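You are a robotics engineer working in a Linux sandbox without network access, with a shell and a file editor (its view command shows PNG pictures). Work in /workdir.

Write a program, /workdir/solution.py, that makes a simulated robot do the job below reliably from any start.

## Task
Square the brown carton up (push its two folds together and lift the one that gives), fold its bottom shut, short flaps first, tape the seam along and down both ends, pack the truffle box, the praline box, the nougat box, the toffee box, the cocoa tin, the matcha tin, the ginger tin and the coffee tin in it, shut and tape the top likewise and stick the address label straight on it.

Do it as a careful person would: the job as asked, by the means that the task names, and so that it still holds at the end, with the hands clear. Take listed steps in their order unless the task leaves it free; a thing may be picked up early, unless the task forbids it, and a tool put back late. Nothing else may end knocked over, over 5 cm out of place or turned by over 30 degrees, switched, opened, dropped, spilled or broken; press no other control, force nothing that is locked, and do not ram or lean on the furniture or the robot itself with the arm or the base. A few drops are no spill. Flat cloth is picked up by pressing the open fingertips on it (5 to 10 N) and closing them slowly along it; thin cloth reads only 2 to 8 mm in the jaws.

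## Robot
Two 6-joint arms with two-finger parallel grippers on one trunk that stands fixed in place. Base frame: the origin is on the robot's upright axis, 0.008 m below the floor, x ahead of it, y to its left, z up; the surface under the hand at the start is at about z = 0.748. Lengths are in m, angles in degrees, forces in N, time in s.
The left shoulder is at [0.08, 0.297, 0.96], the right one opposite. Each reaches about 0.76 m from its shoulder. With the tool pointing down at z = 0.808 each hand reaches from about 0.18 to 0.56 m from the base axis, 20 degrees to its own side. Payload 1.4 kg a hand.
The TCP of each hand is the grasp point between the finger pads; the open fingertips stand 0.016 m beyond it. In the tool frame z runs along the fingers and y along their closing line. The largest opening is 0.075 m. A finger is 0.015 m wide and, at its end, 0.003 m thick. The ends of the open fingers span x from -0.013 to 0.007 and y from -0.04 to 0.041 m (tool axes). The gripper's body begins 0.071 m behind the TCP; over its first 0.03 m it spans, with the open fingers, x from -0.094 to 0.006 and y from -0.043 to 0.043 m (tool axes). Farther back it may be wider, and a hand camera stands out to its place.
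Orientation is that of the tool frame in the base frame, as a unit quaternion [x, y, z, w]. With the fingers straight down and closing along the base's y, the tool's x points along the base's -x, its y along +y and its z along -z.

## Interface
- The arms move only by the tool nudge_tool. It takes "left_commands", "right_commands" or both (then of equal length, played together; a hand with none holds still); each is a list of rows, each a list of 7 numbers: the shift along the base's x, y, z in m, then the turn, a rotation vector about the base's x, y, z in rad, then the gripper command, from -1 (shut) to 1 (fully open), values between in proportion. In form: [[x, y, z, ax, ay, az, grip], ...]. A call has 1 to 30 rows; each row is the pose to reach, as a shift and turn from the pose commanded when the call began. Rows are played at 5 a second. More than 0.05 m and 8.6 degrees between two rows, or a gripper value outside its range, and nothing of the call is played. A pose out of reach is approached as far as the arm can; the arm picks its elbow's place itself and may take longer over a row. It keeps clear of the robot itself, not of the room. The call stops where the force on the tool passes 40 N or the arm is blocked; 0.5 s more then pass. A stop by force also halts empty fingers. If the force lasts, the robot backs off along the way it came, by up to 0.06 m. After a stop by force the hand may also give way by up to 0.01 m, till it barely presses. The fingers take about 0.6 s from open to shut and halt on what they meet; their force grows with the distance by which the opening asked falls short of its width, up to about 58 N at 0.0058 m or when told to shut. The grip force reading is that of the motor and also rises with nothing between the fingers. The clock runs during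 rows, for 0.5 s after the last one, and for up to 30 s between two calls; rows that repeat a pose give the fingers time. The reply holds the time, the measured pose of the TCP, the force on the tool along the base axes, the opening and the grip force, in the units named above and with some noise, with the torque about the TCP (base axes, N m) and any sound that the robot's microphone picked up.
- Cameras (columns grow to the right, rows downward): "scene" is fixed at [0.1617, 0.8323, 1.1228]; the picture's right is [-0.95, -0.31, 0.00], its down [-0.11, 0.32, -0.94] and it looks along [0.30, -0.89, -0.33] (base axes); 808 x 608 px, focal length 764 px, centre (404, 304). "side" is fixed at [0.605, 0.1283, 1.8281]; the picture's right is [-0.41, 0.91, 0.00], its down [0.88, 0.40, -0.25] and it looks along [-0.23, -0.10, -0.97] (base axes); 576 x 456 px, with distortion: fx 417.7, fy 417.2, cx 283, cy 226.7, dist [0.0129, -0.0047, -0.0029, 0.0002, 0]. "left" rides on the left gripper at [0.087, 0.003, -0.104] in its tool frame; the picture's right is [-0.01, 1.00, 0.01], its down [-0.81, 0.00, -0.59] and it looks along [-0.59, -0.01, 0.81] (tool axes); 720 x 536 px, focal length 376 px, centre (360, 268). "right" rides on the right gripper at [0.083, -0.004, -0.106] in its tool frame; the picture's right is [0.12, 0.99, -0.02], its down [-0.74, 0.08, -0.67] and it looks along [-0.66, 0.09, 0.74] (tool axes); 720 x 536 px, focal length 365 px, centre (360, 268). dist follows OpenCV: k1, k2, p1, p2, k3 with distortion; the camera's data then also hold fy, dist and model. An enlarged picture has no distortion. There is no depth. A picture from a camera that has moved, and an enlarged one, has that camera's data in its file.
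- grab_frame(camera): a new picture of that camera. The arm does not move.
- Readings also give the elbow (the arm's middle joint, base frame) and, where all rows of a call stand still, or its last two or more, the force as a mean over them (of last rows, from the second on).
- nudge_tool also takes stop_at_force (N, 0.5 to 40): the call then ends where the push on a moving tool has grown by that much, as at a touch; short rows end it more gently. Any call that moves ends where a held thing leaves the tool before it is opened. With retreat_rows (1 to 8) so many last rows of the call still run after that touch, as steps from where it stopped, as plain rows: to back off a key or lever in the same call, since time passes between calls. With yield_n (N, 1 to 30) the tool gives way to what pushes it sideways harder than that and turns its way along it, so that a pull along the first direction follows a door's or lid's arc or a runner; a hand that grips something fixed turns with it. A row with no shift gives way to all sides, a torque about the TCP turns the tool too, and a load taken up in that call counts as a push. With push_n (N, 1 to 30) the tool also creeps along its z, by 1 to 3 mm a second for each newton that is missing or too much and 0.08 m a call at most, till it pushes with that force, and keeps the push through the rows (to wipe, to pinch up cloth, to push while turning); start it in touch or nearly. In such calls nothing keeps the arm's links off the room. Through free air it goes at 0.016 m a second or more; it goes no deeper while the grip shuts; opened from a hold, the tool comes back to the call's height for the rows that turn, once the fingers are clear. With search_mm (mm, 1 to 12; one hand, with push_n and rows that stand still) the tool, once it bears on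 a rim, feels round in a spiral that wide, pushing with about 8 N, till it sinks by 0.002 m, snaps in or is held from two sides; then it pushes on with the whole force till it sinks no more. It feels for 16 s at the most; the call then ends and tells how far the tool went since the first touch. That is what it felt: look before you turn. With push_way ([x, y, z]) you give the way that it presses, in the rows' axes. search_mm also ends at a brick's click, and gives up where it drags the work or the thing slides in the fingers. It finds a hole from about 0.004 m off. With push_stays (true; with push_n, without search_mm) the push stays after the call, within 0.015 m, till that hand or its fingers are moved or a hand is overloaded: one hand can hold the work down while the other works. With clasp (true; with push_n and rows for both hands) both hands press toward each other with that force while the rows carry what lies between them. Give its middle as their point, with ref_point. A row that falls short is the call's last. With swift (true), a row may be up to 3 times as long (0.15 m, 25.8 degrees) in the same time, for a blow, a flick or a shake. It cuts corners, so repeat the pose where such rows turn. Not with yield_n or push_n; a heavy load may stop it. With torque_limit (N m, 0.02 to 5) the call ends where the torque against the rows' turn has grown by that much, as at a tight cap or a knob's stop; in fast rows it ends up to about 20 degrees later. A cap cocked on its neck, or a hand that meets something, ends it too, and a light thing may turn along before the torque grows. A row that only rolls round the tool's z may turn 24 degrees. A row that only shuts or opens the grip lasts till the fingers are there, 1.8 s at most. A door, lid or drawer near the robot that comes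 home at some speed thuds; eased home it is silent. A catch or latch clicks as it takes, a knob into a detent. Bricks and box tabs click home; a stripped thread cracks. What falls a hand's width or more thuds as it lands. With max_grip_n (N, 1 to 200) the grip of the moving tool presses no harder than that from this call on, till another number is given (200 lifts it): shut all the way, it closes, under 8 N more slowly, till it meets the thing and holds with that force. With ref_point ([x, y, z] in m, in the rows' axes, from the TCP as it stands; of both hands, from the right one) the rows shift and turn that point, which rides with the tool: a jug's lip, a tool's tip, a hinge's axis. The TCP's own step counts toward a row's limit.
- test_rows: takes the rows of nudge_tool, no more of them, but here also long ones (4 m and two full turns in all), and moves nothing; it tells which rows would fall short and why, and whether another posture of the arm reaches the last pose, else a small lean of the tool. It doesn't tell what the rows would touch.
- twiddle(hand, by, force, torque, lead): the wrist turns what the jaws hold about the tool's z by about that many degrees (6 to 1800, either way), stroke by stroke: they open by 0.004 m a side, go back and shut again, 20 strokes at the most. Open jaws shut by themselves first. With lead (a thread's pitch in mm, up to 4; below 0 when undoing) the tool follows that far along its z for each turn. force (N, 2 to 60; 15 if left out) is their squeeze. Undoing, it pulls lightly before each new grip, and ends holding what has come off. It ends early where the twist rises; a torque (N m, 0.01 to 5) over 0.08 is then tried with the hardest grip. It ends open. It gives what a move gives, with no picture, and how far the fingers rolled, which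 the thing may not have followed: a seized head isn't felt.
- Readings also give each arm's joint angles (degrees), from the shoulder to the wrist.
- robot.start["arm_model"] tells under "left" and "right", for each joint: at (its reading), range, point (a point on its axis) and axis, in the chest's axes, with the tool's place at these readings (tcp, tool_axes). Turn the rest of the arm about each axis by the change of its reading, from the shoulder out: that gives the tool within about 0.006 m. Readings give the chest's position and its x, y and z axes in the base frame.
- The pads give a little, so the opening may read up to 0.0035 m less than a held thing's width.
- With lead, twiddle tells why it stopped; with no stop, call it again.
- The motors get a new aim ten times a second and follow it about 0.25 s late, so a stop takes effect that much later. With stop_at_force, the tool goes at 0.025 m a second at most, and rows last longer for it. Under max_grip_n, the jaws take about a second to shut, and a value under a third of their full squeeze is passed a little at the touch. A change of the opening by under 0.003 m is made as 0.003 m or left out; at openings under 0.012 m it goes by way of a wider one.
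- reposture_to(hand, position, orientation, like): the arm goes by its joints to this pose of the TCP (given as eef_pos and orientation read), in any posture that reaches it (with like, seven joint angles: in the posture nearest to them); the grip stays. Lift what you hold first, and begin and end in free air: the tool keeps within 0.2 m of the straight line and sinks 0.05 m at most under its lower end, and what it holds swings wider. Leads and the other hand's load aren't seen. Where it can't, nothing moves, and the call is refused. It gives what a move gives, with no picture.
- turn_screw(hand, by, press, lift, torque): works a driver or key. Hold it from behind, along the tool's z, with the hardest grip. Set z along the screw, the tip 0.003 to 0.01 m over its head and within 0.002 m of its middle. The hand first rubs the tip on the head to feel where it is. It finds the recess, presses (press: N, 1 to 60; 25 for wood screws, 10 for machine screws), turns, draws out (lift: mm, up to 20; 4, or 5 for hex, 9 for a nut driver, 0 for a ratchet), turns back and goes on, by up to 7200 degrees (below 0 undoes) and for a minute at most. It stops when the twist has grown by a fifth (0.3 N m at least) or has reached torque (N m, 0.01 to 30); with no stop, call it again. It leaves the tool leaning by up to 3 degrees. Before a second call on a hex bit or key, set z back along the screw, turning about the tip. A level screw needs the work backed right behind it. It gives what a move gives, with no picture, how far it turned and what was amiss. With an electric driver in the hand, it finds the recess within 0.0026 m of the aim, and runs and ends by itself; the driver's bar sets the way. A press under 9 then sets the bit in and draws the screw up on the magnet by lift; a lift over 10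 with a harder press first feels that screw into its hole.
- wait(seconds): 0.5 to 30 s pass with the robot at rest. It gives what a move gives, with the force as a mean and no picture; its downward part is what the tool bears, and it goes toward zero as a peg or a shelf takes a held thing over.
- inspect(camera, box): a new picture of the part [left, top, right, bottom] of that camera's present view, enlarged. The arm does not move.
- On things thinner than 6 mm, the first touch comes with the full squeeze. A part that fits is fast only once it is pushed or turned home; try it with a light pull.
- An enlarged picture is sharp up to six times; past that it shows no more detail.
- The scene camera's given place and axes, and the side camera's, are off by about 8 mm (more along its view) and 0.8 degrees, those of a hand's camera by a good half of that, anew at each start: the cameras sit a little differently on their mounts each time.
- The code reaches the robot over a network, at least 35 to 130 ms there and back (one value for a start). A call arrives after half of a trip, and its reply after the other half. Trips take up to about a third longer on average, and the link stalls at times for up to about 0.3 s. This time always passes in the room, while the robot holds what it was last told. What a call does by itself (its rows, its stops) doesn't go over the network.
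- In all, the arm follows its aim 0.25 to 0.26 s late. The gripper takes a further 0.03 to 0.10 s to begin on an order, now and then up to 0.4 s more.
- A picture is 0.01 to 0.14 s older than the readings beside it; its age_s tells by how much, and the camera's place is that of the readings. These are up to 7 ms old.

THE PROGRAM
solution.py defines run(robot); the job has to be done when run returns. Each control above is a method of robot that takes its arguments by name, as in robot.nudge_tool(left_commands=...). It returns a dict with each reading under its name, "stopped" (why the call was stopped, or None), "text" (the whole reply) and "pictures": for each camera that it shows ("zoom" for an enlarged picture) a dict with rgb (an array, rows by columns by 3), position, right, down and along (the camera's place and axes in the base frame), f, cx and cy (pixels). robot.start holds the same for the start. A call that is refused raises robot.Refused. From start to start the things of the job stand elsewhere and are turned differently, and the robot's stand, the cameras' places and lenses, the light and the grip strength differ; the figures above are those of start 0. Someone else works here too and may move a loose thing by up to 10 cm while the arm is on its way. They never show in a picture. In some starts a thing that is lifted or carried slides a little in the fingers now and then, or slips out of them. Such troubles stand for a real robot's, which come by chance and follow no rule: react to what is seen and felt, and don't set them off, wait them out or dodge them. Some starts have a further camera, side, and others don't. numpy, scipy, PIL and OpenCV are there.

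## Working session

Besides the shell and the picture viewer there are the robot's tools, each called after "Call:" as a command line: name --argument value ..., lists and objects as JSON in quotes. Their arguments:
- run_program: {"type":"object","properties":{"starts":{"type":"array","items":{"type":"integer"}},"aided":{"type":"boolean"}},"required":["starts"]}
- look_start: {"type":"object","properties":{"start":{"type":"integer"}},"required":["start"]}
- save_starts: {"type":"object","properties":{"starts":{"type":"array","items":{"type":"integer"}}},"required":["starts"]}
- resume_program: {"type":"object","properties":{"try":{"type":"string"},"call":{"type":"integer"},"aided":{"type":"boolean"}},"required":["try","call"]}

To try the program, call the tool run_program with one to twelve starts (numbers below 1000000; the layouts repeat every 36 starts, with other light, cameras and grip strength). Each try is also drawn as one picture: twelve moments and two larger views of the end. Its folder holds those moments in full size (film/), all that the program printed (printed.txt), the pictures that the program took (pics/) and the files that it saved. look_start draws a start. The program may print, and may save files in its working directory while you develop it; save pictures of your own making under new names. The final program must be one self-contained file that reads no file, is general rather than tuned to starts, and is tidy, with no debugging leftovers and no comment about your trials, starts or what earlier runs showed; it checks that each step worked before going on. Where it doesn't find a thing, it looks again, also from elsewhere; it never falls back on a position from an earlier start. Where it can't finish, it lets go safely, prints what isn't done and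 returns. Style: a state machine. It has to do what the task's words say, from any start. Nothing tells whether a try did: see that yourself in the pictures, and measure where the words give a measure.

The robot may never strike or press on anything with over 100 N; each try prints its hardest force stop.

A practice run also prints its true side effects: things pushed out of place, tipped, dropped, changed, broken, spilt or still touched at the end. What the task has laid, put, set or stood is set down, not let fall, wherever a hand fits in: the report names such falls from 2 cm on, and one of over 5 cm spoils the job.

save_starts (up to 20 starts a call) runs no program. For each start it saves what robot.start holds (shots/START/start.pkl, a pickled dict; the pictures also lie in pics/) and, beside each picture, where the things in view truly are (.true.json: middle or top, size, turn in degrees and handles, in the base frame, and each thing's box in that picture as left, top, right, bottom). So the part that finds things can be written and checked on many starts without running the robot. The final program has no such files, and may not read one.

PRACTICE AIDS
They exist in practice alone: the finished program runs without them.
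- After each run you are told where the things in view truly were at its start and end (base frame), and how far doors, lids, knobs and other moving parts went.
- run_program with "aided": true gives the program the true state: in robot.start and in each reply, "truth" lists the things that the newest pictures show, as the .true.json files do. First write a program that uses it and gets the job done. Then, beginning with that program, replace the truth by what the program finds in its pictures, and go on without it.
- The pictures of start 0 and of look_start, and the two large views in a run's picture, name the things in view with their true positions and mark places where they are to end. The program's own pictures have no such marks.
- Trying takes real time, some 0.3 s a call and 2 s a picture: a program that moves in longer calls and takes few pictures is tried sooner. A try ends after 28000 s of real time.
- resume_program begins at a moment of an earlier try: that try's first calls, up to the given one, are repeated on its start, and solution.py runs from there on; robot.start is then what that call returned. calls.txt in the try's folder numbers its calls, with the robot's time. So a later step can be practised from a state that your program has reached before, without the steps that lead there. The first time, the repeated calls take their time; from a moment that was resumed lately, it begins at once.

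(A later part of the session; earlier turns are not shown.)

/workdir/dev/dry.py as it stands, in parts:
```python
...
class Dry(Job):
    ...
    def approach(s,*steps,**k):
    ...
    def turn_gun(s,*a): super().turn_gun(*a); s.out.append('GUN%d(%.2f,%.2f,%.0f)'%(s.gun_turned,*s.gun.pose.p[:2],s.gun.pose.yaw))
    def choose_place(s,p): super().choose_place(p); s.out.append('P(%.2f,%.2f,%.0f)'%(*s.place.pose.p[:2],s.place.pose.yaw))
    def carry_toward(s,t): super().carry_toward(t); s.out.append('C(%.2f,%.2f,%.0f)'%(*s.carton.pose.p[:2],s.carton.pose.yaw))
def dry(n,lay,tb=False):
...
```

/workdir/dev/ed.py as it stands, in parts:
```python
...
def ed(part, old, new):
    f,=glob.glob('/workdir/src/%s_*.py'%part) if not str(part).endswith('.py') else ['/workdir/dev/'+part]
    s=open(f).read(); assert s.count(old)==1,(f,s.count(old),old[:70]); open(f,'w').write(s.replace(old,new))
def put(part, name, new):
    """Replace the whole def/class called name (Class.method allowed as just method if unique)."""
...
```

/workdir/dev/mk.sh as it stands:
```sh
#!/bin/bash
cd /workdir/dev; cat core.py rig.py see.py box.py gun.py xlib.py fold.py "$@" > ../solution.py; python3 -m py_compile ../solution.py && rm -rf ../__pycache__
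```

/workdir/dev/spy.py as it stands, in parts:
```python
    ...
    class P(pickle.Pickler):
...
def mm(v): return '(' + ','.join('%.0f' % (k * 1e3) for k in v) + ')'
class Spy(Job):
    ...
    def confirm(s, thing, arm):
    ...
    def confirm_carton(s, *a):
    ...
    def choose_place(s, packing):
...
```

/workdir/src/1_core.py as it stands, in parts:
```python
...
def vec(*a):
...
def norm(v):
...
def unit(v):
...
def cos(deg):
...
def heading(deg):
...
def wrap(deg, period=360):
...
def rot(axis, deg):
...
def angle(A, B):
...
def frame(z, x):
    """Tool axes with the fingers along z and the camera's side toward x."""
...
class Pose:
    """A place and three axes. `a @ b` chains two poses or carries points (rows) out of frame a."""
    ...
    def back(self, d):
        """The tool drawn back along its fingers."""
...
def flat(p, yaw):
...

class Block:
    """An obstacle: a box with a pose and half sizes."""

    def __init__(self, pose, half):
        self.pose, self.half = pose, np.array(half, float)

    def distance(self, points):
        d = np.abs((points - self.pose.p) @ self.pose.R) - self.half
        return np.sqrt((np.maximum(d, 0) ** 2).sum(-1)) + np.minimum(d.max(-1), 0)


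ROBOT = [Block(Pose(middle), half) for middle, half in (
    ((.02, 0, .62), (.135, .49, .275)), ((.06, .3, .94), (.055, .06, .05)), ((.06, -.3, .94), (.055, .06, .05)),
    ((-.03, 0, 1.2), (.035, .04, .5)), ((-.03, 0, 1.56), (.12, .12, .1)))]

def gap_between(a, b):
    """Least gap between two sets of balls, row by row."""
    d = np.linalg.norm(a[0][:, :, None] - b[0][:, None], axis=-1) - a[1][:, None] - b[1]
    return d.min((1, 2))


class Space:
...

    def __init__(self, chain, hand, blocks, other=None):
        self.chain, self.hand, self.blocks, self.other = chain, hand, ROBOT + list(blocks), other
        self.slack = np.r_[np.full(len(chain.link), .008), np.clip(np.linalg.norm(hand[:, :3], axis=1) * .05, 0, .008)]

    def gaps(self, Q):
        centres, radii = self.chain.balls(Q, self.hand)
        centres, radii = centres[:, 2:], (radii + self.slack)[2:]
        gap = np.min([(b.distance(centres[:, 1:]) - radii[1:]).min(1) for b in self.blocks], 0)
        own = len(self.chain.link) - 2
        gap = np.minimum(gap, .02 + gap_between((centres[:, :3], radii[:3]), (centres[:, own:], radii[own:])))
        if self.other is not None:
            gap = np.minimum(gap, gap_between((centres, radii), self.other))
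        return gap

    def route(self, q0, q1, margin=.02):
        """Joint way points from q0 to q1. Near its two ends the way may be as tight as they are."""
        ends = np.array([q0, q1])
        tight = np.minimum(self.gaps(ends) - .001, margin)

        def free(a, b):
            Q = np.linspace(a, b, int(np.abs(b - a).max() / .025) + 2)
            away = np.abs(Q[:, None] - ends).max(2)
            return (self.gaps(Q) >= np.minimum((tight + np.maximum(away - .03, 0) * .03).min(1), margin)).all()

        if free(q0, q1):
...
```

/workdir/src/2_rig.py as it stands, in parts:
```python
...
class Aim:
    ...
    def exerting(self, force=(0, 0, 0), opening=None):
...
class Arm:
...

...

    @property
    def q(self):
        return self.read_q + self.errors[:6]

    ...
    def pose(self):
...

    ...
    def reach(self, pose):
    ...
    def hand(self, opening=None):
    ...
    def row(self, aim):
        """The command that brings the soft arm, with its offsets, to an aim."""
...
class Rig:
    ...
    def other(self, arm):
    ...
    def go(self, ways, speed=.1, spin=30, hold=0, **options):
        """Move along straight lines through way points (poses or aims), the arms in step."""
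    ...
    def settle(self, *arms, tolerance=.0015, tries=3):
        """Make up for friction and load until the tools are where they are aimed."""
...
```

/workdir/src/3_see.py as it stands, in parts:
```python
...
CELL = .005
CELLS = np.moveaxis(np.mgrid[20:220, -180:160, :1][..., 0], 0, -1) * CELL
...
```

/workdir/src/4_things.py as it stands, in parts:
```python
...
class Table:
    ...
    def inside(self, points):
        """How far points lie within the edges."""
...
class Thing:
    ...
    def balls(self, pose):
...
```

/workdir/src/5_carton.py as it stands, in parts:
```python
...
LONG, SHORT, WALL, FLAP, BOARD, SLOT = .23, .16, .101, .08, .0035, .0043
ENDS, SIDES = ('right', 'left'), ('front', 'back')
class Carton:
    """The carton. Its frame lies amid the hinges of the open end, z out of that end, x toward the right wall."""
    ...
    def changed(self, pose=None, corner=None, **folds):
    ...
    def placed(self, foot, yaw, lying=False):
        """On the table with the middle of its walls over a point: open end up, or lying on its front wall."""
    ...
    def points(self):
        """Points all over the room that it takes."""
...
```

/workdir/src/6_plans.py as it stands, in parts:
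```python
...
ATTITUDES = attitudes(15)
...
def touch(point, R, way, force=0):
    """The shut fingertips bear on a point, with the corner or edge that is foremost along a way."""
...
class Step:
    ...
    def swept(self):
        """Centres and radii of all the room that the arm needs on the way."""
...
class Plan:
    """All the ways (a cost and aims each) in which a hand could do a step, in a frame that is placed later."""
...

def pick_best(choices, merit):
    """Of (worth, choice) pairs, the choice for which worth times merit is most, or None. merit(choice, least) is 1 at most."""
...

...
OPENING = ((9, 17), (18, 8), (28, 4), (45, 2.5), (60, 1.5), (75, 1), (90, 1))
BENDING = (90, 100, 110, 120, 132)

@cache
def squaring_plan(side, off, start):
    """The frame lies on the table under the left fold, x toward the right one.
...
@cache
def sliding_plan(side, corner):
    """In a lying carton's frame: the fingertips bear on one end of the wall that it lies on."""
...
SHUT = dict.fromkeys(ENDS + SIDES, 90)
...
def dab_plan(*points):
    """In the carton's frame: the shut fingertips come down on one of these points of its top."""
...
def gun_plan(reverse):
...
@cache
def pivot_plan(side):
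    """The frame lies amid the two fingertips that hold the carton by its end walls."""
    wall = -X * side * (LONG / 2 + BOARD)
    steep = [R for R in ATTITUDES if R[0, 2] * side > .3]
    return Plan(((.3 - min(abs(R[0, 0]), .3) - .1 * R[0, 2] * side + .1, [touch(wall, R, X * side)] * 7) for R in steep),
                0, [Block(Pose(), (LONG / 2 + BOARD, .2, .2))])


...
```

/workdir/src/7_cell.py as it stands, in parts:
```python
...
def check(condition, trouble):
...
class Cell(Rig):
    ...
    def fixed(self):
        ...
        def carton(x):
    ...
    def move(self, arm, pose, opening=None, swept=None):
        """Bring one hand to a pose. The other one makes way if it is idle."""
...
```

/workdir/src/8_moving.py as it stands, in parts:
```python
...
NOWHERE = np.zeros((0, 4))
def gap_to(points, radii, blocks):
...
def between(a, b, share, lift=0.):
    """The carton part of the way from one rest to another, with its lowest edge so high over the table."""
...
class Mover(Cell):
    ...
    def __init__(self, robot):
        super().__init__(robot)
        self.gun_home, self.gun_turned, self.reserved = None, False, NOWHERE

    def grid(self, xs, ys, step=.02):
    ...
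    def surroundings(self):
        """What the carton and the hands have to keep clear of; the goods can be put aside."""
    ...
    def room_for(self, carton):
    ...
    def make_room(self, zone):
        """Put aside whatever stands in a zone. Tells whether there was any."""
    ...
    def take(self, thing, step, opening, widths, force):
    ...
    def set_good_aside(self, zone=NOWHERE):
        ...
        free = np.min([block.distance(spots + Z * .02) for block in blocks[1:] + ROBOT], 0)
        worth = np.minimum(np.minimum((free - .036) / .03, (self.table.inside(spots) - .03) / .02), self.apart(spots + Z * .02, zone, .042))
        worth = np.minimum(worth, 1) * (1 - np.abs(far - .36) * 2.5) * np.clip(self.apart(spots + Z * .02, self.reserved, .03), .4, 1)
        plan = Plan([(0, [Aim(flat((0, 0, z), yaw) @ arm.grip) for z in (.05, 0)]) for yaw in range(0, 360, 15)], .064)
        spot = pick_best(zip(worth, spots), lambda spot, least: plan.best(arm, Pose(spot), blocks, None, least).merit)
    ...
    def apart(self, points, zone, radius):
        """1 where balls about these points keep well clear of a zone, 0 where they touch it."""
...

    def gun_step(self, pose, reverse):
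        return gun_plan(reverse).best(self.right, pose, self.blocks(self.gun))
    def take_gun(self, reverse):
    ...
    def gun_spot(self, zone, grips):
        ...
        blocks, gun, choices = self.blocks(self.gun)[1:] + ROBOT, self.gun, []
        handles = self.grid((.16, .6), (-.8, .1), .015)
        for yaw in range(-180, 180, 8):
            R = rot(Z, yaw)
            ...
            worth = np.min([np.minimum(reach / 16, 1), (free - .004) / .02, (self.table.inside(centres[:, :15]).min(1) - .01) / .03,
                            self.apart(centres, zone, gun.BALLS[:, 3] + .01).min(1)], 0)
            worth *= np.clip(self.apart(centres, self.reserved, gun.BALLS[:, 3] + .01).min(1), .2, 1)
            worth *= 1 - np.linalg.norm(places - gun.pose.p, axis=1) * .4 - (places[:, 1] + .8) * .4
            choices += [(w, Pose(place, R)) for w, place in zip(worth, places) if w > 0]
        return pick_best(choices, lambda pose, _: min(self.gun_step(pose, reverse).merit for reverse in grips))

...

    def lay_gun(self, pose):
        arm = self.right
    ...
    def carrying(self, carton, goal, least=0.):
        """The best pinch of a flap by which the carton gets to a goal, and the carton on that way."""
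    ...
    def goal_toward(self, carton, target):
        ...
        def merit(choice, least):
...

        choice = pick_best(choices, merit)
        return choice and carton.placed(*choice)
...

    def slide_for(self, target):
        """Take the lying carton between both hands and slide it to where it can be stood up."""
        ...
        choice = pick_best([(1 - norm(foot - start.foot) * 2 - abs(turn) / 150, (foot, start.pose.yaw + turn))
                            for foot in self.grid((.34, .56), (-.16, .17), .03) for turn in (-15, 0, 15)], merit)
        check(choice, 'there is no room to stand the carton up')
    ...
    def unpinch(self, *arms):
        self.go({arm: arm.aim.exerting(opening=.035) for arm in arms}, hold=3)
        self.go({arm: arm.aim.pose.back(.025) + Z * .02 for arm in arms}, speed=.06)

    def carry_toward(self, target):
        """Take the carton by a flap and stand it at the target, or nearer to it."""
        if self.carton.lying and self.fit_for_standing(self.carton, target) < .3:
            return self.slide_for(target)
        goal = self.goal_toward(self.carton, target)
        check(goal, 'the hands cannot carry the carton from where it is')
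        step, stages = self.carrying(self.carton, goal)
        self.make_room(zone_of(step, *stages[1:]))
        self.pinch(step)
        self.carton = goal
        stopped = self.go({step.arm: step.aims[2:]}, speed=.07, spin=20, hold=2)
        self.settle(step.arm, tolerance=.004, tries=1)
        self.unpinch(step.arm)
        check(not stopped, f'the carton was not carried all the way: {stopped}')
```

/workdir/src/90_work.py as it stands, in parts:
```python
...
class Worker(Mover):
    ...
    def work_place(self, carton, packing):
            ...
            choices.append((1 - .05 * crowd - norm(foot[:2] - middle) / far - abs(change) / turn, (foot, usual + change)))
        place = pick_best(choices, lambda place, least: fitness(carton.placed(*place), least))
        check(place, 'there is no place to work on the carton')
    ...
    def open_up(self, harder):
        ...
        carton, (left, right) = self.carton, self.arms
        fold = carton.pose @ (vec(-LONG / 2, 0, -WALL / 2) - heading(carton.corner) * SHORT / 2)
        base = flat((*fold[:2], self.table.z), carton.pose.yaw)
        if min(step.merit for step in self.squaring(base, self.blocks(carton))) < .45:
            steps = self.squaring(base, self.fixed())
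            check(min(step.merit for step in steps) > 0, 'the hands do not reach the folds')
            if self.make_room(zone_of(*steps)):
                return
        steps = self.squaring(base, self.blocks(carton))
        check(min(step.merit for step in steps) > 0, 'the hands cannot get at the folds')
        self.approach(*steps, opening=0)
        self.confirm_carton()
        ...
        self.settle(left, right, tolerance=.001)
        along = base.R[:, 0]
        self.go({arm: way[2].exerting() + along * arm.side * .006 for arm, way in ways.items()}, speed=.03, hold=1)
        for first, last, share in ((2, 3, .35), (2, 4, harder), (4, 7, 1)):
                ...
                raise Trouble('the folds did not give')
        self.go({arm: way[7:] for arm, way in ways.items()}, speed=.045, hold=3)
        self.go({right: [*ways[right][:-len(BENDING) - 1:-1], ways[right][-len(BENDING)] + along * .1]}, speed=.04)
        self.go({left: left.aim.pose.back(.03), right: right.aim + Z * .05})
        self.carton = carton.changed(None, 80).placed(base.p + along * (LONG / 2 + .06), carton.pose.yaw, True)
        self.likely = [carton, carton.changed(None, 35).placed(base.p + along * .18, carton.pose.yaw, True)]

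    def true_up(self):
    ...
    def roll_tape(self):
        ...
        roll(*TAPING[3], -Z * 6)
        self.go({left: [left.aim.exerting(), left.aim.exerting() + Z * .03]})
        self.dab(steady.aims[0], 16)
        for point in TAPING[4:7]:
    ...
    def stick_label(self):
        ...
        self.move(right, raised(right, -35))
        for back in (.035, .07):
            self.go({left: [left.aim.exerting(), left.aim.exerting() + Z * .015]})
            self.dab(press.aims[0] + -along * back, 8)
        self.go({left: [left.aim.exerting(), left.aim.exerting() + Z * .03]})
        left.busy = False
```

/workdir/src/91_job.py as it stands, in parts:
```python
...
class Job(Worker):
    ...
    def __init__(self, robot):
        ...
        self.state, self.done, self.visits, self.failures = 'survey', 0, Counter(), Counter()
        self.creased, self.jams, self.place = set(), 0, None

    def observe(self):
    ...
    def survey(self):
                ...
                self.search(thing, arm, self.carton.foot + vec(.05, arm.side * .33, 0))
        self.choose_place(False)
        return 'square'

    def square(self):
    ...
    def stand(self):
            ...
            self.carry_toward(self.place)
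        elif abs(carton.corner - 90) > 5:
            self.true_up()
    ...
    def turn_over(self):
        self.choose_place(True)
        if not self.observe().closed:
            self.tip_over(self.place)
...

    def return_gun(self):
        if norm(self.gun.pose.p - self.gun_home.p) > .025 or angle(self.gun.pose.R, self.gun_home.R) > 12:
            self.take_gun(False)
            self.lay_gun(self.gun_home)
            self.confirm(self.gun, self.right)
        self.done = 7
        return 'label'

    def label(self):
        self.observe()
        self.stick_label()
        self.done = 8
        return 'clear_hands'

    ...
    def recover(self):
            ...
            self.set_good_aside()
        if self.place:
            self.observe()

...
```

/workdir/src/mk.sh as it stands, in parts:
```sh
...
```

```bash
cd /workdir/dev; python3 - <<'E'
from ed import *
put(6,'pick_best','''
def pick_best(choices, merit, enough=1.):
    """Of (worth, choice) pairs, the choice for which worth times merit(choice, least) is most, or None."""
    best, chosen = 0, None
    for worth, choice in sorted(choices, key=lambda pair: -pair[0]):
        if worth * enough <= best * 1.05:
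            break
        value = worth * min(merit(choice, best / worth), enough)
        if value > best:
            best, chosen = value, choice
    return chosen
''')
ed(90,"fitness(carton.placed(*place), least))","fitness(carton.placed(*place), least), .6)")
ed(90,"choice = pick_best(choices, merit)","choice = pick_best(choices, merit, .65)")
ed(8,"choice = pick_best(choices, merit)","choice = pick_best(choices, merit, .7)")
ed(8,"for turn in (-15, 0, 15)], merit)","for turn in (-15, 0, 15)], merit, .6)")
E
timeout 500 python3 -m cProfile -o /tmp/p.prof dry.py 11 | cut -c1-600; python3 -c "
import pstats; pstats.Stats('/tmp/p.prof').sort_stats('cumtime').print_stats(48)" | awk 'NR>12{print $1,$2,$4,$6}' | sed 's/\/workdir\/src\///; s/\/usr.*\///' | head -48
```

```text
11 FAIL stand: loop @[] cpu 78 sim 1510 P(0.45,-0.13,-47) survey:1.0 g square:0.4 C(0.45,-0.13,-47) stand:0.4/4s fold:0.7/10s GUN1(0.58,-0.35,60) tape:0.7/9s lay_gun_down:1.0/8s P(0.43,0.05,-120) turn_over:1.0/9s C(0.43,0.05,60) set_up:0.7 g g g g P(0.48,-0.13,-47) pack:0.6/21s C(0.48,-0.13,133) C(0.48,-0.13,133) C(0.48,-0.13,133) C(0.48,-0.13,133) C(0.48,-0.13,133) C(0.48,-0.13,133) C(0.48,-0.13,133) C(0.48,-0.13,133) C(0.48,-0.13,133) C(0.48,-0.13,133) C(0.48,-0.13,133) C(0.48,-0.13,133) C(0.48,-0.13,133) C(0.48,-0.13,133) C(0.48,-0.13,133) C(0.48,-0.13,133) C(0.48,-0.13,133) C(0.48,-0.13,13
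119 0.004 50.796 2_rig.py:204(travel)
169 0.060 47.626 1_core.py:253(route)
7688 0.171 46.969 1_core.py:258(free)
75 0.001 39.291 dry.py:32(approach)
75 0.001 39.290 7_cell.py:190(approach)
74 0.002 38.907 7_cell.py:182(move)
345548 12.330 37.288 1_core.py:220(distance)
50 0.081 35.812 1_core.py:289(shortened)
1427493 34.442 34.442 {method
13 0.000 21.161 91_job.py:106(pack)
373718 0.127 17.748 {method
8 0.000 16.411 90_work.py:255(stow)
15931 6.376 15.773 1_core.py:230(gap_between)
28 0.000 14.359 91_job.py:40(stand)
15 0.001 12.875 8_moving.py:57(take)
41 0.001 11.300 91_job.py:15(observe)
41 0.004 11.298 7_cell.py:155(see_carton)
13 0.000 10.756 8_moving.py:94(take_good)
54 0.003 10.750 6_plans.py:79(pick_best)
2665 0.158 10.347 6_plans.py:58(best)
7 0.000 10.291 91_job.py:55(fold)
1 0.000 9.302 91_job.py:91(turn_over)
14459/9918 0.009 8.853 {built-in
15 0.000 8.749 8_moving.py:71(lower)
7 0.000 8.589 8_moving.py:84(put_down)
1 0.000 8.579 91_job.py:74(tape)
299 0.000 8.486 6_plans.py:75(finest)
2 0.000 8.350 8_moving.py:163(lay_gun)
1 0.000 8.304 91_job.py:86(lay_gun_down)
120 0.280 8.285 6_plans.py:46(__init__)
59 0.003 7.587 90_work.py:26(fit_for_shutting)
22759 2.251 7.386 1_core.py:156(frames)
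3 0.000 7.366 dry.py:36(choose_place)
3 0.001 7.366 91_job.py:19(choose_place)
3 0.079 7.359 90_work.py:48(work_place)
362566 0.132 7.314 {method
7 0.000 6.789 90_work.py:56(<lambda>)
27 0.001 6.016 dry.py:37(carry_toward)
27 0.002 6.015 8_moving.py:245(carry_toward)
4 0.001 5.047 90_work.py:125(bend)
   
   
```

```bash
cd /workdir/dev; sed -n 152,166p ../src/1_core.py; sed -n 253,299p ../src/1_core.py
```

```text
        links += [(2, pitch - X * d, .04) for d in (0, .05, .1, .15, .2)]
        links += [(3, centre + Z * .055, .04), (3, (pitch + centre) / 2 + Z * .035, .036)]
        self.link, self.link_ball = [k[0] for k in links], np.array([[*k[1], k[2]] for k in links])

    def frames(self, Q):
        """Turn and shift of each link for rows of joint angles."""
        R, t, out = np.eye(3)[None], np.zeros((1, 3)), []
        for axis, point, a in zip(self.axes, self.points, (np.atleast_2d(Q) - self.zero).T):
            K = np.cross(np.eye(3), axis)
            step = np.eye(3) + np.sin(a)[:, None, None] * K + (1 - np.cos(a))[:, None, None] * (K @ K)
            t = t + (R @ (point - step @ point)[..., None])[..., 0]
            R = R @ step
            out.append((R, t))
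        return out

    def route(self, q0, q1, margin=.02):
        """Joint way points from q0 to q1. Near its two ends the way may be as tight as they are."""
        ends = np.array([q0, q1])
        tight = np.minimum(self.gaps(ends) - .001, margin)

        def free(a, b):
            Q = np.linspace(a, b, int(np.abs(b - a).max() / .025) + 2)
            away = np.abs(Q[:, None] - ends).max(2)
            return (self.gaps(Q) >= np.minimum((tight + np.maximum(away - .03, 0) * .03).min(1), margin)).all()

        if free(q0, q1):
            return [q0, q1]
        rng = np.random.default_rng(0)
        low = np.maximum(self.chain.limits[:, 0] + .1, ends.min(0) - .8)
        high = np.minimum(self.chain.limits[:, 1] - .1, ends.max(0) + .8)
        low[2] = max(low[2], .5)
        trees = [[(q0, None)], [(q1, None)]]
        for i in range(3000):
            tree, other = trees[i % 2], trees[1 - i % 2]
            aim = rng.uniform(low, high)
            near = min(tree, key=lambda node: norm(node[0] - aim))
            new = near[0] + (aim - near[0]) * min(1, rng.uniform(.15, .7) / norm(aim - near[0]))
            if not free(near[0], new):
                continue
            tree.append((new, near))
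            meet = min(other, key=lambda node: norm(node[0] - new))
            if free(new, meet[0]):
                halves = [[], []]
                for half, node in ((halves[i % 2], tree[-1]), (halves[1 - i % 2], meet)):
                    while node:
                        half.append(node[0])
                        node = node[1]
                return shortened(halves[0][::-1] + halves[1], free, rng)
        return None


def shortened(way, free, rng):
    for _ in range(60):
        if len(way) < 3:
            break
        i, j = sorted(rng.choice(len(way) - 1, 2, replace=False))
        a, b = (way[k] + (way[k + 1] - way[k]) * rng.uniform() for k in (i, j))
        if free(way[i], way[j + 1]):
            way = way[:i + 1] + way[j + 1:]
        elif free(a, b):
            way = way[:i + 1] + [a, b] + way[j + 1:]
    return way
```

```bash
cd /workdir/dev; python3 - <<'E'
from ed import *
put(1,'Block','''
class Block:
    """An obstacle: a box with a pose and half sizes."""

    def __init__(self, pose, half):
        self.pose, self.half = pose, np.array(half, float)

    def distance(self, points):
        x, y, z = np.moveaxis(np.abs((points - self.pose.p) @ self.pose.R) - self.half, -1, 0)
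        return np.sqrt(sum(np.maximum(d, 0) ** 2 for d in (x, y, z))) + np.minimum(np.maximum(np.maximum(x, y), z), 0)
''')
put(1,'gap_between','''
def gap_between(a, b):
    """Least gap between two sets of balls, row by row."""
    squares = (a[0] ** 2).sum(2)[:, :, None] + (b[0] ** 2).sum(2)[:, None] - 2 * a[0] @ b[0].swapaxes(1, 2)
    return (np.sqrt(np.abs(squares)) - a[1][:, None] - b[1]).reshape(len(squares), -1).min(1)
''')
put(1,'Space.__init__','''
    def __init__(self, chain, hand, blocks, other=None):
        self.chain, self.hand, self.blocks, self.other = chain, hand, ROBOT + list(blocks), other
        self.slack = np.r_[np.full(len(chain.link), .008), np.clip(np.linalg.norm(hand[:, :3], axis=1) * .05, 0, .008)]
        self.middles, self.spans = np.array([(b.pose.p, np.abs(b.pose.R) @ b.half) for b in self.blocks]).swapaxes(0, 1)
''')
put(1,'gaps','''
    def gaps(self, Q):
        """The least gap in each posture, as far as it is under 0.03 m."""
        centres, radii = self.chain.balls(Q, self.hand)
        centres, radii, own = centres[:, 2:], (radii + self.slack)[2:], len(self.chain.link) - 2
        low, high = centres.min(0), centres.max(0)
        middle, span = (low + high) / 2, (high - low) / 2 + radii[:, None] + .03
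        gap = np.minimum(.03, .02 + gap_between((centres[:, :3], radii[:3]), (centres[:, own:], radii[own:])))
        close = (np.abs(middle - self.middles[:, None]) < span + self.spans[:, None]).all(2)
        close[:, 0] = False
        for block, near in zip(self.blocks, close):
            if near.any():
                gap = np.minimum(gap, (block.distance(centres[:, near]) - radii[near]).min(1))
        if self.other is not None:
            close = (np.abs(middle - self.other[0][0, :, None]) < span + self.other[1][:, None, None]).all(2)
            if close.any():
                near, theirs = close.any(0), close.any(1)
                gap = np.minimum(gap, gap_between((centres[:, near], radii[near]), (self.other[0][:, theirs], self.other[1][theirs])))
        return gap
''')
ed(1,'''            K = np.cross(np.eye(3), axis)
''','''            K = np.array([[0, -axis[2], axis[1]], [axis[2], 0, -axis[0]], [-axis[1], axis[0], 0]])
''')
ed(5,'''    @property
    def lying(self):''','''    def facing(self, yaw):
        """The same standing carton, with its walls named so that its frame is turned about this far."""
        if abs(wrap(self.pose.yaw - yaw)) < 90:
            return self
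        return self.changed(self.pose @ flat((0, 0, 0), 180), **dict(zip(ENDS[::-1] + SIDES[::-1], self.folds.values())))

    @property
    def lying(self):''')
ed(8,'''        self.carton = goal
        stopped''','''        self.carton, self.likely = goal.facing(target.pose.yaw), [self.carton]
        stopped''')
E
python3 -c "
import numpy as np; a=np.array([1.,2,3]); print(np.cross(np.eye(3),a))"
(timeout 400 python3 dry.py 1 2 4 7 9 10 > /tmp/d1.txt 2>&1 &  timeout 400 python3 dry.py 11 13 14 15 16 17 > /tmp/d2.txt 2>&1; wait); cat /tmp/d1.txt /tmp/d2.txt | sed 's/ [a-z_]*:1.0 / /g; s/0\././g' | cut -c1-600
```

```text
[[ 0. -3.  2.]
 [ 3.  0. -1.]
 [-2.  1.  0.]]
1 FAIL stand: the hand cannot get at the coffee tin @['carry_toward', 'carry_toward', 'make_room', 'shift_good', 'shift_good'] cpu 2 sim 53 P(.45,-.13,-47) square:.7 g
2 FAIL tape: the hand cannot get at the tape gun @['turn_gun', 'turn_gun', 'take_gun'] cpu 11 sim 417 P(.45,-.13,-47) square:.4 g g C(.41,.18,-98) GUN1(.60,-.41,-84) C(.45,-.13,-47) stand:.0/7s fold:.7
4 FAIL label: the left hand does not reach [ .438 -.16   .886] @['stick_label', 'dab'] cpu 27 sim 1319 P(.43,-.12,-47) g square:.9 g g C(.32,.10,-84) GUN1(.25,-.60,4) C(.43,-.12,-47) stand:.3/11s fold:.7 tape:.8 P(.42,.05,-120) turn_over:1.0/4s g C(.42,.05,-120) set_up:.5 P(.48,-.13,-47) pack:.5 C(.48,-.13,-47) stand:.9 fold:.7 tape:.8 return_gun:1.0
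7 ok cpu 14 sim 1296 P(.43,-.13,-47) g square:.9 C(.43,-.13,-47) stand:.4 fold:.7 GUN1(.41,-.40,44) tape:.7/3s P(.40,.02,-120) C(.40,.02,-120) set_up:.6 g g g P(.48,-.13,-47) pack:.5/3s C(.48,-.13,-47) stand:.9 fold:.7 tape:.7 return_gun:.9 label:.8 clear_hands:1.0
9 FAIL tape: the hand cannot get at the tape gun @['turn_gun', 'turn_gun', 'take_gun'] cpu 6 sim 331 P(.43,-.13,-47) square:1.0 C(.43,-.13,-47) stand:.4 fold:.7
10 FAIL square: the left hand does not reach [.494 .296 .82 ] @['open_up', 'go'] cpu 1 sim 67 P(.43,-.12,-47) g
11 FAIL label: the left hand does not reach [ .438 -.16   .879] @['stick_label', 'dab'] cpu 19 sim 1301 P(.45,-.13,-47) g square:.4 C(.45,-.13,-47) stand:.4 fold:.7 GUN1(.58,-.35,60) tape:.7 P(.43,.05,-120) turn_over:1.0/4s C(.43,.05,-120) set_up:.7 g g g g P(.48,-.13,-47) pack:.6/3s C(.48,-.13,-47) stand:.9 fold:.7 tape:.7 return_gun:.9
13 FAIL label: the left hand does not reach [ .438 -.16   .88 ] @['stick_label', 'dab'] cpu 14 sim 1296 P(.48,-.13,-47) g square:.7 C(.48,-.13,-47) stand:.1 fold:.6 GUN1(.43,-.65,20) tape:.5 P(.46,.05,-120) C(.46,.05,-120) set_up:.7 g g g g P(.48,-.13,-47) pack:.3/3s C(.48,-.13,-47) stand:.9 fold:.7 tape:.7 return_gun:1.0
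14 ok cpu 15 sim 1292 P(.43,-.13,-47) g square:.9 g C(.43,-.13,-47) stand:.3 fold:.7 GUN1(.50,-.59,-108) tape:.7 P(.42,.05,-120) g C(.42,.05,-120) set_up:.5 g g P(.48,-.13,-47) pack:.5/3s C(.48,-.13,-47) stand:.9 fold:.7 tape:.7 return_gun:.9 label:.6 clear_hands:1.0
15 FAIL pack: the hand cannot get at the matcha tin @['shift_good', 'shift_good'] cpu 10 sim 849 P(.48,-.13,-47) g square:.4 C(.48,-.13,-47) stand:.1 fold:.6 GUN1(.46,-.64,28) tape:.7 P(.46,.05,-120) C(.46,.05,-120) set_up:.7 g g g g
16 FAIL label: the left hand does not reach [ .438 -.16   .869] @['stick_label', 'dab'] cpu 20 sim 1289 P(.43,-.13,-47) g square:.3 GUN1(.42,-.59,36) C(.43,-.13,-47) stand:.5/7s fold:.7 tape:.7 P(.46,.02,-120) C(.46,.02,-120) set_up:.5/4s g g g P(.48,-.13,-47) pack:.3/3s C(.48,-.13,-47) stand:.9 fold:.7 tape:.7 return_gun:.9
17 ok cpu 15 sim 1293 P(.43,-.13,-47) g g square:.2 GUN1(.42,-.53,36) C(.43,-.13,-47) stand:.4/5s fold:.7 tape:.7 P(.42,.05,-120) C(.42,.05,-120) set_up:.6 g g P(.48,-.13,-47) pack:.6 C(.48,-.13,-47) stand:.9 fold:.7 tape:.7 return_gun:.9 label:.8 clear_hands:1.0
```

```bash
cd /workdir/dev; python3 - <<'E'
from ed import *
put(2,'creep','''
    def back_off(self, shifts, speed=.08):
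        """Take the force off and shift the hands, toward their bases as far as their reach needs."""
        ways = {}
        for arm, shift in shifts.items():
            inward = unit((arm.chain.base - arm.aim.pose.p) * (1, 1, 0))
            aims = [arm.aim.exerting() + (shift + inward * d) for d in (0, .01, -.01, .02, -.02, .035, .05)]
            ways[arm] = [arm.aim.exerting(), max(aims, key=lambda aim: min(arm.reach(aim.pose), 2))]
        return self.go(ways, speed)
''')
put(6,'sliding_plan','''
@cache
def sliding_plan(side, corner, lying):
    """The frame lies on the table under the carton's middle: the fingertips bear low on one end of it."""
    carton = (Carton(corner=corner) if lying else Carton(closed=True, folds=SHUT)).placed(vec(0, 0, 0), 0, lying)
    end = vec(-side * (LONG / 2 + BOARD) - cos(corner) * SHORT / 2, 0, .0045 if lying else .05)

    def way(turn, tilt, lean):
        aim = touch(end, rot(X, tilt) @ rot(Y, -side * lean) @ frame(-Z, turn * Y), -Z)
        return [aim + vec(-side * .025, 0, .02), aim + -X * side * .015, aim + X * side * .004] + [aim.exerting(X * side * 5)] * 5

    return Plan(((abs(k[1]) / 40 + k[2] / 200, way(*k)) for k in product((1, -1), range(-30, 31, 10), range(25, 66, 10))), 0, carton.blocks())
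''')
put(8,'zone_of','''
def zone_of(*parts, wider=0.):
    """Balls (x, y, z, radius) for the room that cartons and steps take."""
    return np.vstack([np.column_stack([part.swept[0][0], part.swept[1] - .02]) if isinstance(part, Step)
                      else np.pad(part.points(), ((0, 0), (0, 1)), constant_values=.008 + wider) for part in parts])
''')
put(8,'gun_step','''
    def gun_step(self, pose, reverse, cartons=()):
        return gun_plan(reverse).best(self.right, pose, self.blocks(self.gun) + [block for carton in cartons for block in carton.blocks()])
''')
ed(8,"min(self.gun_step(pose, reverse).merit for reverse in grips))","min(self.gun_step(pose, reverse, self.places).merit for reverse in grips))")
ed(8,"self.gun_home, self.gun_turned, self.reserved = None, False, NOWHERE","self.gun_home, self.gun_turned, self.places, self.reserved = None, False, [], NOWHERE")
put(8,'sliding','''
    def sliding(self, start, goal, least=0.):
        frames = [flat(carton.foot, carton.pose.yaw) for carton in (between(start, goal, share) for share in (0, 0, 0, 0, .25, .5, .75, 1))]
        blocks = self.table.blocks(.011) + self.surroundings()[1:]
        return [sliding_plan(arm.side, round(start.corner), start.lying).best(arm, frames, blocks, None, least) for arm in self.arms]

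    def sliding_goal(self, start, fitness):
        """The nearest place that is fit, to which both hands can slide the carton."""
        def merit(choice, least):
            goal = start.placed(*choice, start.lying)
            value = self.room_for(goal)
            if value > least:
                value = min(value, fitness(goal, least))
            return min(value, *(step.merit * 1.5 for step in self.sliding(start, goal, least / 1.5))) if value > least else value

        choice = pick_best([(1 - norm(foot - start.foot) * 2 - abs(turn) / 150, (foot, start.pose.yaw + turn))
                            for foot in self.grid((.34, .56), (-.16, .2), .03) for turn in (-30, -15, 0, 15)], merit, .6)
        check(choice, 'there is no room to slide the carton to')
        return start.placed(*choice, start.lying)

    def next_rest(self, carton, target):
        """Where the carton goes next on its way to a target, and the steps and stages of that move."""
        if carton.lying and self.fit_for_standing(carton, target) < .4:
            goal = self.sliding_goal(carton, lambda goal, least: self.fit_for_standing(goal, target, least))
            return goal, self.sliding(carton, goal), [between(carton, goal, share) for share in (.3, .6, 1)]
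        goal = self.goal_toward(carton, target)
        check(goal, 'the hands cannot carry the carton from where it is')
        step, stages = self.carrying(carton, goal)
        return goal, [step], stages[1:]
''')
put(8,'slide_for','''
    def slide(self, goal):
        """Take the carton between both hands and slide it over the table."""
        steps = self.sliding(self.carton, goal)
        self.approach(*steps, opening=0)
        self.confirm_carton()
        self.carton, self.likely = goal, [self.carton]
        self.go({step.arm: step.aims[1:4] for step in steps}, speed=.04, hold=1)
        self.go({step.arm: step.aims[4:] for step in steps}, speed=.05, spin=15, hold=1)
        self.back_off({arm: -goal.pose.R[:, 0] * arm.side * .025 + Z * .01 for arm in self.arms})
''')
put(8,'carry_toward','''
    def carry_toward(self, target):
        """Take the carton by a flap and stand it at the target, or else bring it nearer to that."""
        goal, steps, stages = self.next_rest(self.carton, target)
        self.make_room(zone_of(*steps, *stages))
        if goal.lying:
            return self.slide(goal)
        step, = steps
        self.pinch(step)
        self.carton, self.likely = goal.facing(target.pose.yaw), [self.carton]
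        stopped = self.go({step.arm: step.aims[2:]}, speed=.07, spin=20, hold=2)
        self.settle(step.arm, tolerance=.004, tries=1)
        self.unpinch(step.arm)
        check(not stopped, f'the carton was not carried all the way: {stopped}')
''')
ed(8,"        self.go({arm: arm.aim.pose.back(.025) + Z * .02 for arm in arms}, speed=.06)","        self.back_off({arm: Z * .02 - arm.aim.pose.R[:, 2] * .025 for arm in arms}, .06)")
put(90,'squaring','''
    def squaring(self, blocks):
        """Both hands' steps, and the carton as it will lie after them."""
        carton = self.carton
        fold = carton.pose @ (vec(-LONG / 2, 0, -WALL / 2) - heading(carton.corner) * SHORT / 2)
        base, start = flat((*fold[:2], self.table.z), carton.pose.yaw), round(carton.corner) if carton.corner > 6 else 2
        options = [[squaring_plan(arm.side, off, start).best(arm, base, self.table.blocks(.011) + blocks[1:]) for arm in self.arms]
                   for off in (0, -.02, .02, -.035, .035)]
        return (max(options, key=lambda steps: round(min(step.merit for step in steps) * 4 + .4)),
                carton.changed(None, 75).placed(base @ (X * .18), base.yaw, True))

    def course(self):
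        """The room that it takes to square the flat carton, stand it up and work on it."""
        steps, carton = self.squaring(self.fixed())
        check(min(step.merit for step in steps) > 0, 'the hands do not reach the folds')
        parts = [*steps, carton]
        while carton.lying:
            carton, steps, stages = self.next_rest(carton, self.places[0])
            parts += steps + stages
            check(len(parts) < 25, 'there is no way to stand the carton up')
        for a, b in zip([carton] + self.places, self.places):
            parts += [between(a.facing(b.pose.yaw), b, share) for share in (.25, .5, .75, 1)]
        return zone_of(*parts, wider=.012)
''')
ed(90,'''        fold = carton.pose @ (vec(-LONG / 2, 0, -WALL / 2) - heading(carton.corner) * SHORT / 2)
        base = flat((*fold[:2], self.table.z), carton.pose.yaw)
        if min(step.merit for step in self.squaring(base, self.blocks(carton))) < .45:
            steps = self.squaring(base, self.fixed())
            check(min(step.merit for step in steps) > 0, 'the hands do not reach the folds')
            if self.make_room(zone_of(*steps)):
                return
        steps = self.squaring(base, self.blocks(carton))
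        check(min(step.merit for step in steps) > 0, 'the hands cannot get at the folds')
''','''        steps, opened = self.squaring(self.fixed())
        check(min(step.merit for step in steps) > 0, 'the hands do not reach the folds')
        self.make_room(zone_of(*steps))
''')
ed(90,"        along = base.R[:, 0]\n","        along = carton.pose.R[:, 0]\n")
ed(90,'''        self.go({left: left.aim.pose.back(.03), right: right.aim + Z * .05})
        self.carton = carton.changed(None, 80).placed(base.p + along * (LONG / 2 + .06), carton.pose.yaw, True)
        self.likely = [carton, carton.changed(None, 35).placed(base.p + along * .18, carton.pose.yaw, True)]
''','''        self.carton, self.likely = opened, [carton, opened.changed(None, 35).placed(opened.foot, carton.pose.yaw, True)]
        self.back_off({left: -left.aim.pose.R[:, 2] * .03, right: Z * .05})
''')
ed(90,'''        self.go({left: [left.aim.exerting(), left.aim.exerting() + Z * .03]})
        self.dab(steady''','''        self.back_off({left: Z * .03})
        self.dab(steady''')
ed(90,'''        self.go({left: [left.aim.exerting(), left.aim.exerting() + Z * .03]})
        self.move(left, raised''','''        self.back_off({left: Z * .03})
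        self.move(left, raised''')
ed(90,'''        for back in (.035, .07):
            self.go({left: [left.aim.exerting(), left.aim.exerting() + Z * .015]})
            self.dab(press.aims[0] + -along * back, 8)
        self.go({left: [left.aim.exerting(), left.aim.exerting() + Z * .03]})
''','''        self.back_off({left: Z * .015})
        for s in (0, -.035):
            press = dab_plan(tuple((place @ (X * s))[:2].round(3))).best(left, self.carton.pose, self.surroundings())
            check(press.merit > 0, 'the hand cannot press the label down')
            self.dab(press.aims[0], 8)
            self.back_off({left: Z * .015})
''')
put(91,'choose_place','''
    @property
    def place(self):
        """Where the carton is to stand for the step at hand."""
        return self.places[np.clip(self.done - 2, 0, 2)]
''')
ed(91,'''        self.choose_place(False)
        return 'square'
''','''        return 'prepare'

    def prepare(self):
        """While the carton lies flat, put the gun and the goods out of the way of the work."""
        self.places = [self.work_place(Carton(closed=closed), packing) for closed, packing in ((False, False), (True, True), (True, False))]
        zone = self.course()
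        self.reserved = np.vstack([zone, zone_of(*self.places, wider=.06)])
        self.make_room(zone)
        if not self.gun_turned:
            self.turn_gun(zone)
        return 'square'
''')
ed(91,"        self.choose_place(True)\n","")
ed(91,"            self.choose_place(False)\n","")
ed(91,"self.creased, self.jams, self.place = set(), 0, None","self.creased, self.jams = set(), 0")
ed(91,"        if self.place:\n","        if self.table:\n")
put(91,'return_gun','''
    def return_gun(self):
        if self.room_at_home(self.carton) < .4:
            self.slide(self.sliding_goal(self.carton, self.room_at_home))
            self.observe()
            return 'return_gun'
        if norm(self.gun.pose.p - self.gun_home.p) > .025 or angle(self.gun.pose.R, self.gun_home.R) > 12:
            self.take_gun(False)
            self.lay_gun(self.gun_home)
            self.confirm(self.gun, self.right)
        self.done = 7
        return 'label'
''')
ed(8,'''    def lay_gun(self, pose):''','''    def room_at_home(self, carton, least=0.):
        """How well the gun can be laid where it came from, with the carton here."""
        balls, blocks = self.gun.balls(self.gun_home), self.fixed() + carton.blocks()
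        return min(gap_to(balls[:, :3], balls[:, 3], [Block(flat(carton.foot, carton.pose.yaw), (LONG / 2, SHORT / 2, 1))]) / .04,
                   gun_plan(False).best(self.right, self.gun_home, blocks, None, least).merit)

    def lay_gun(self, pose):''')
put('spy.py','choose_place','''
    def course(s):
        print('  places', [mm(p.foot[:2]) + '%.0f' % p.pose.yaw for p in s.places]); return super().course()
''')
ed('dry.py',"    def choose_place(s,p): super().choose_place(p); s.out.append('P(%.2f,%.2f,%.0f)'%(*s.place.pose.p[:2],s.place.pose.yaw))\n","    def slide(s,g): super().slide(g); s.out.append('S(%.2f,%.2f,%.0f)'%(*g.foot[:2],g.pose.yaw))\n")
E
cat > dr.sh <<'E'
#!/bin/bash
cd /workdir/dev; a=(); b=(); i=0; for n in ${@:-1 2 4 7 9 10 11 13 14 15 16 17}; do if ((i++%2)); then a+=($n); else b+=($n); fi; done
: > /tmp/d1.txt; ([ ${#a[@]} -gt 0 ] && timeout 550 python3 dry.py ${a[@]} > /tmp/d1.txt 2>&1 &  timeout 550 python3 dry.py ${b[@]} > /tmp/d2.txt 2>&1; wait); cat /tmp/d1.txt /tmp/d2.txt | sed -E 's/ [a-z_]*:(1.0|0.[6-9])(\/[0-9]s)?//g; s/0\././g' | cut -c1-420
E
chmod +x dr.sh; ./dr.sh
```

```text
2 ok cpu 73 sim 1395 g g g GUN1(.29,-.58,20)/59s square:.3 S(.46,.14,-98) C(.41,.15,-98) C(.45,-.13,-47) stand:.2 C(.43,.03,-120) set_up:.5 g g g pack:.3 C(.48,-.12,-47) S(.43,-.07,-32) return_gun:.0 label:.4
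7 ok cpu 73 sim 1296 g g GUN1(.34,-.71,20)/60s C(.43,-.13,-47) stand:.3 C(.40,.02,-120) g g pack:.5 C(.48,-.13,-47)
10 FAIL return_gun: there is no room to slide the carton to @['sliding_goal'] cpu 67 sim 1263 g g g g GUN1(.44,-.65,20)/57s square:.1 C(.43,-.12,-47) stand:.2 C(.42,.05,-120) set_up:.5 g g g C(.48,-.12,-47)
13 FAIL stand: the hands cannot take both long flaps @['true_up'] cpu 34 sim 135 g g GUN1(.43,-.65,20) prepare:.5/33s C(.48,-.13,-47)
15 FAIL stand: the hands cannot take both long flaps @['true_up'] cpu 32 sim 121 g GUN1(.46,-.64,28)/32s square:.4 C(.48,-.13,-47)
17 FAIL return_gun: there is no room to slide the carton to @['sliding_goal'] cpu 51 sim 1219 g GUN1(.42,-.53,36)/40s square:.3 C(.43,-.13,-47) C(.43,-.13,-47) stand:.3 C(.42,.05,-120) set_up:.4 g g C(.46,-.13,-47)
1 ok cpu 57 sim 1290 g GUN1(.37,-.67,28)/45s C(.45,-.13,-47) stand:.0 C(.43,.03,-120) set_up:.5 g g g pack:.5/3s C(.48,-.13,-47)
4 FAIL return_gun: there is no room to slide the carton to @['sliding_goal'] cpu 96 sim 1216 g g g GUN1(.25,-.60,4)/84s S(.37,.14,-84) C(.32,.13,-84) C(.43,-.12,-47) stand:.2 C(.42,.05,-120) set_up:.5 pack:.5 C(.46,-.10,-47)
9 FAIL prepare: the hand cannot get at the tape gun @['turn_gun', 'turn_gun', 'take_gun'] cpu 74 sim 51 g g g
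11 ok cpu 48 sim 1335 g g GUN1(.49,-.61,28)/38s square:.4 C(.45,-.13,-47) stand:.0 C(.43,.05,-120) g g g g C(.48,-.13,-47)
14 ok cpu 102 sim 1348 g g g g g GUN1(.50,-.59,-108)/90s S(.40,.02,-95) C(.35,.02,-95) C(.43,-.13,-47) stand:.3 C(.39,-.03,-120) g C(.48,-.13,-47)
16 FAIL return_gun: there is no room to slide the carton to @['sliding_goal'] cpu 65 sim 1213 g g GUN1(.42,-.59,36)/54s square:.3 C(.43,-.13,-47) stand:.4 C(.42,.05,-120) set_up:.5 g g C(.48,-.13,-47)
```

```bash
cd /workdir/dev; python3 - <<'E'
from ed import *
put(8,'apart','''
    def clearance(self, zone):
        """A function that tells how far points on the table are from the low part of a zone."""
        free, origin = np.ones(CELLS.shape[:2], np.uint8), CELLS[0, 0, :2]
        for x, y, _, radius in (zone[zone[:, 2] - zone[:, 3] < self.table.z + .08] - (*origin, 0, 0)) / CELL:
            cv2.circle(free, (round(y), round(x)), round(radius), 0, -1)
        far = cv2.distanceTransform(free, cv2.DIST_L2, 5) * CELL
        return lambda points: far[tuple(np.moveaxis(np.clip((points[..., :2] - origin) / CELL + .5, 0, vec(*far.shape) - 1).astype(int), -1, 0))]
''')
ed(8,'''        worth = np.minimum(np.minimum((free - .036) / .03, (self.table.inside(spots) - .03) / .02), self.apart(spots + Z * .02, zone, .042))
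        worth = np.minimum(worth, 1) * (1 - np.abs(far - .36) * 2.5) * np.clip(self.apart(spots + Z * .02, self.reserved, .03), .4, 1)
''','''        worth = np.min([(free - .036) / .03, (self.table.inside(spots) - .035) / .02, (self.clearance(zone)(spots) - .044) / .02], 0)
        worth = np.clip(worth, 0, 1) * (1 - np.abs(far - .36) * 2.5) * np.clip((self.clearance(self.reserved)(spots) - .03) / .025, .4, 1)
''')
ed(8,'''        handles = self.grid((.16, .6), (-.8, .1), .015)
''','''        handles, needed, wanted = self.grid((.16, .6), (-.8, .1), .015), self.clearance(zone), self.clearance(self.reserved)
''')
ed(8,"self.apart(centres, zone, gun.BALLS[:, 3] + .01).min(1)], 0)","((needed(centres) - gun.BALLS[:, 3]).min(1) - .012) / .025], 0)")
ed(8,"np.clip(self.apart(centres, self.reserved, gun.BALLS[:, 3] + .01).min(1), .2, 1)","np.clip((wanted(centres) - gun.BALLS[:, 3]).min(1) / .025, .3, 1)")
put(6,'sliding_plan','''
@cache
def sliding_plan(side, corner, lying):
    """The frame lies on the table under the carton's middle: the fingertips bear on one end of it, low if it lies."""
    carton = (Carton(corner=corner) if lying else Carton(closed=True, folds=SHUT)).placed(vec(0, 0, 0), 0, lying)
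    end, inward = X * (-side * (LONG / 2 + BOARD) - cos(corner) * SHORT / 2), X * side
    if lying:
        touches = [(abs(tilt) / 40 + lean / 200, touch(end + Z * .0045, rot(X, tilt) @ rot(Y, -side * lean) @ frame(-Z, turn * Y), -Z))
                   for turn, tilt, lean in product((1, -1), range(-30, 31, 10), range(25, 66, 10))]
    else:
        touches = [(cost, touch(end + Z * .07, R, inward)) for cost, R in clasping(side)]
    return Plan(((cost, [aim + (Z * .02 - inward * .025), aim + inward * -.015, aim + inward * .004] + [aim.exerting(inward * 5)] * 5)
                 for cost, aim in touches), 0, carton.blocks())


def clasping(side):
    """Costs and tool axes with which one corner of the fingertips bears on an end wall."""
    return [(.4 - min(abs(R[0, 0]), .3) - .1 * R[0, 2] * side, R) for R in ATTITUDES if R[0, 2] * side > .3]
''')
put(6,'pivot_plan','''
@cache
def pivot_plan(side):
    """The frame lies amid the two fingertips that hold the carton by its end walls."""
    wall = -X * side * (LONG / 2 + BOARD)
    return Plan(((cost, [touch(wall, R, X * side)] * 7) for cost, R in clasping(side)), 0, [Block(Pose(), (LONG / 2 + BOARD, .2, .2))])
''')
ed(6,"BENDING = (90, 100, 110, 120, 132)","BENDING = (90, 100, 110, 120, 130, 138)")
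ed(90,"speed=.045, hold=3)","speed=.045, hold=15)")
ed(91,"abs(carton.corner - 90) > 5","abs(carton.corner - 90) > 16")
E
./dr.sh; cd ..; src/mk.sh "def UNTIL(job): return job.state=='tape' or sum(job.failures.values())>2"
```

```text
2 ok cpu 17 sim 1350 g g g GUN1(.29,-.58,20) square:.3 S(.46,.14,-98) C(.41,.15,-98) C(.45,-.13,-47) C(.43,.03,-120) set_up:.5 g g g pack:.3 C(.48,-.12,-47) S(.49,-.04,-47)
7 ok cpu 14 sim 1256 g g GUN1(.34,-.71,20) C(.43,-.13,-47) C(.40,.02,-120) g g pack:.5 C(.48,-.13,-47)
10 FAIL label: the hands cannot bring the label to the carton @['stick_label', 'labelling'] cpu 14 sim 1288 g g g g GUN1(.44,-.65,20) square:.1 C(.43,-.12,-47) C(.42,.05,-120) set_up:.4 g g g pack:.5 C(.48,-.12,-47) S(.52,-.10,-47)
13 ok cpu 11 sim 1281 g g GUN1(.43,-.65,20) prepare:.5 C(.48,-.13,-47) C(.46,.05,-120) g g g pack:.3 C(.48,-.13,-47)
15 FAIL pack: the hand cannot get at the matcha tin @['shift_good', 'shift_good'] cpu 8 sim 807 g GUN1(.46,-.64,28) square:.4 C(.48,-.13,-47) C(.46,.05,-120) g g g g
17 ok cpu 11 sim 1266 g GUN1(.42,-.53,36) square:.3 C(.43,-.13,-47) C(.42,.05,-120) set_up:.4 g g C(.46,-.13,-47) S(.43,-.04,-47)
1 ok cpu 16 sim 1260 g GUN1(.37,-.67,28) C(.45,-.13,-47) C(.43,.03,-120) set_up:.5 g g g pack:.5 C(.48,-.13,-47)
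4 ok cpu 15 sim 1291 g g g GUN1(.25,-.60,4) S(.37,.14,-84) C(.32,.13,-84) C(.43,-.12,-47) stand:.5 C(.42,.05,-120) set_up:.4 pack:.5 C(.46,-.10,-47) S(.43,-.07,-47)
9 FAIL prepare: the hand cannot get at the tape gun @['turn_gun', 'turn_gun', 'take_gun'] cpu 3 sim 51 g g g
11 ok cpu 12 sim 1303 g g GUN1(.49,-.61,28) square:.4 C(.45,-.13,-47) C(.43,.05,-120) set_up:.5 g g g g C(.48,-.13,-47)
14 ok cpu 12 sim 1308 g g g g g GUN1(.50,-.59,-108) S(.40,.02,-95) C(.35,.02,-95) C(.43,-.13,-47) C(.39,-.03,-120) g pack:.5 C(.48,-.13,-47)
16 ok cpu 13 sim 1297 g g GUN1(.42,-.59,36) square:.3 C(.43,-.13,-47) C(.42,.05,-120) set_up:.5 g g C(.48,-.13,-47) S(.40,-.04,-47) return_gun:.5
```

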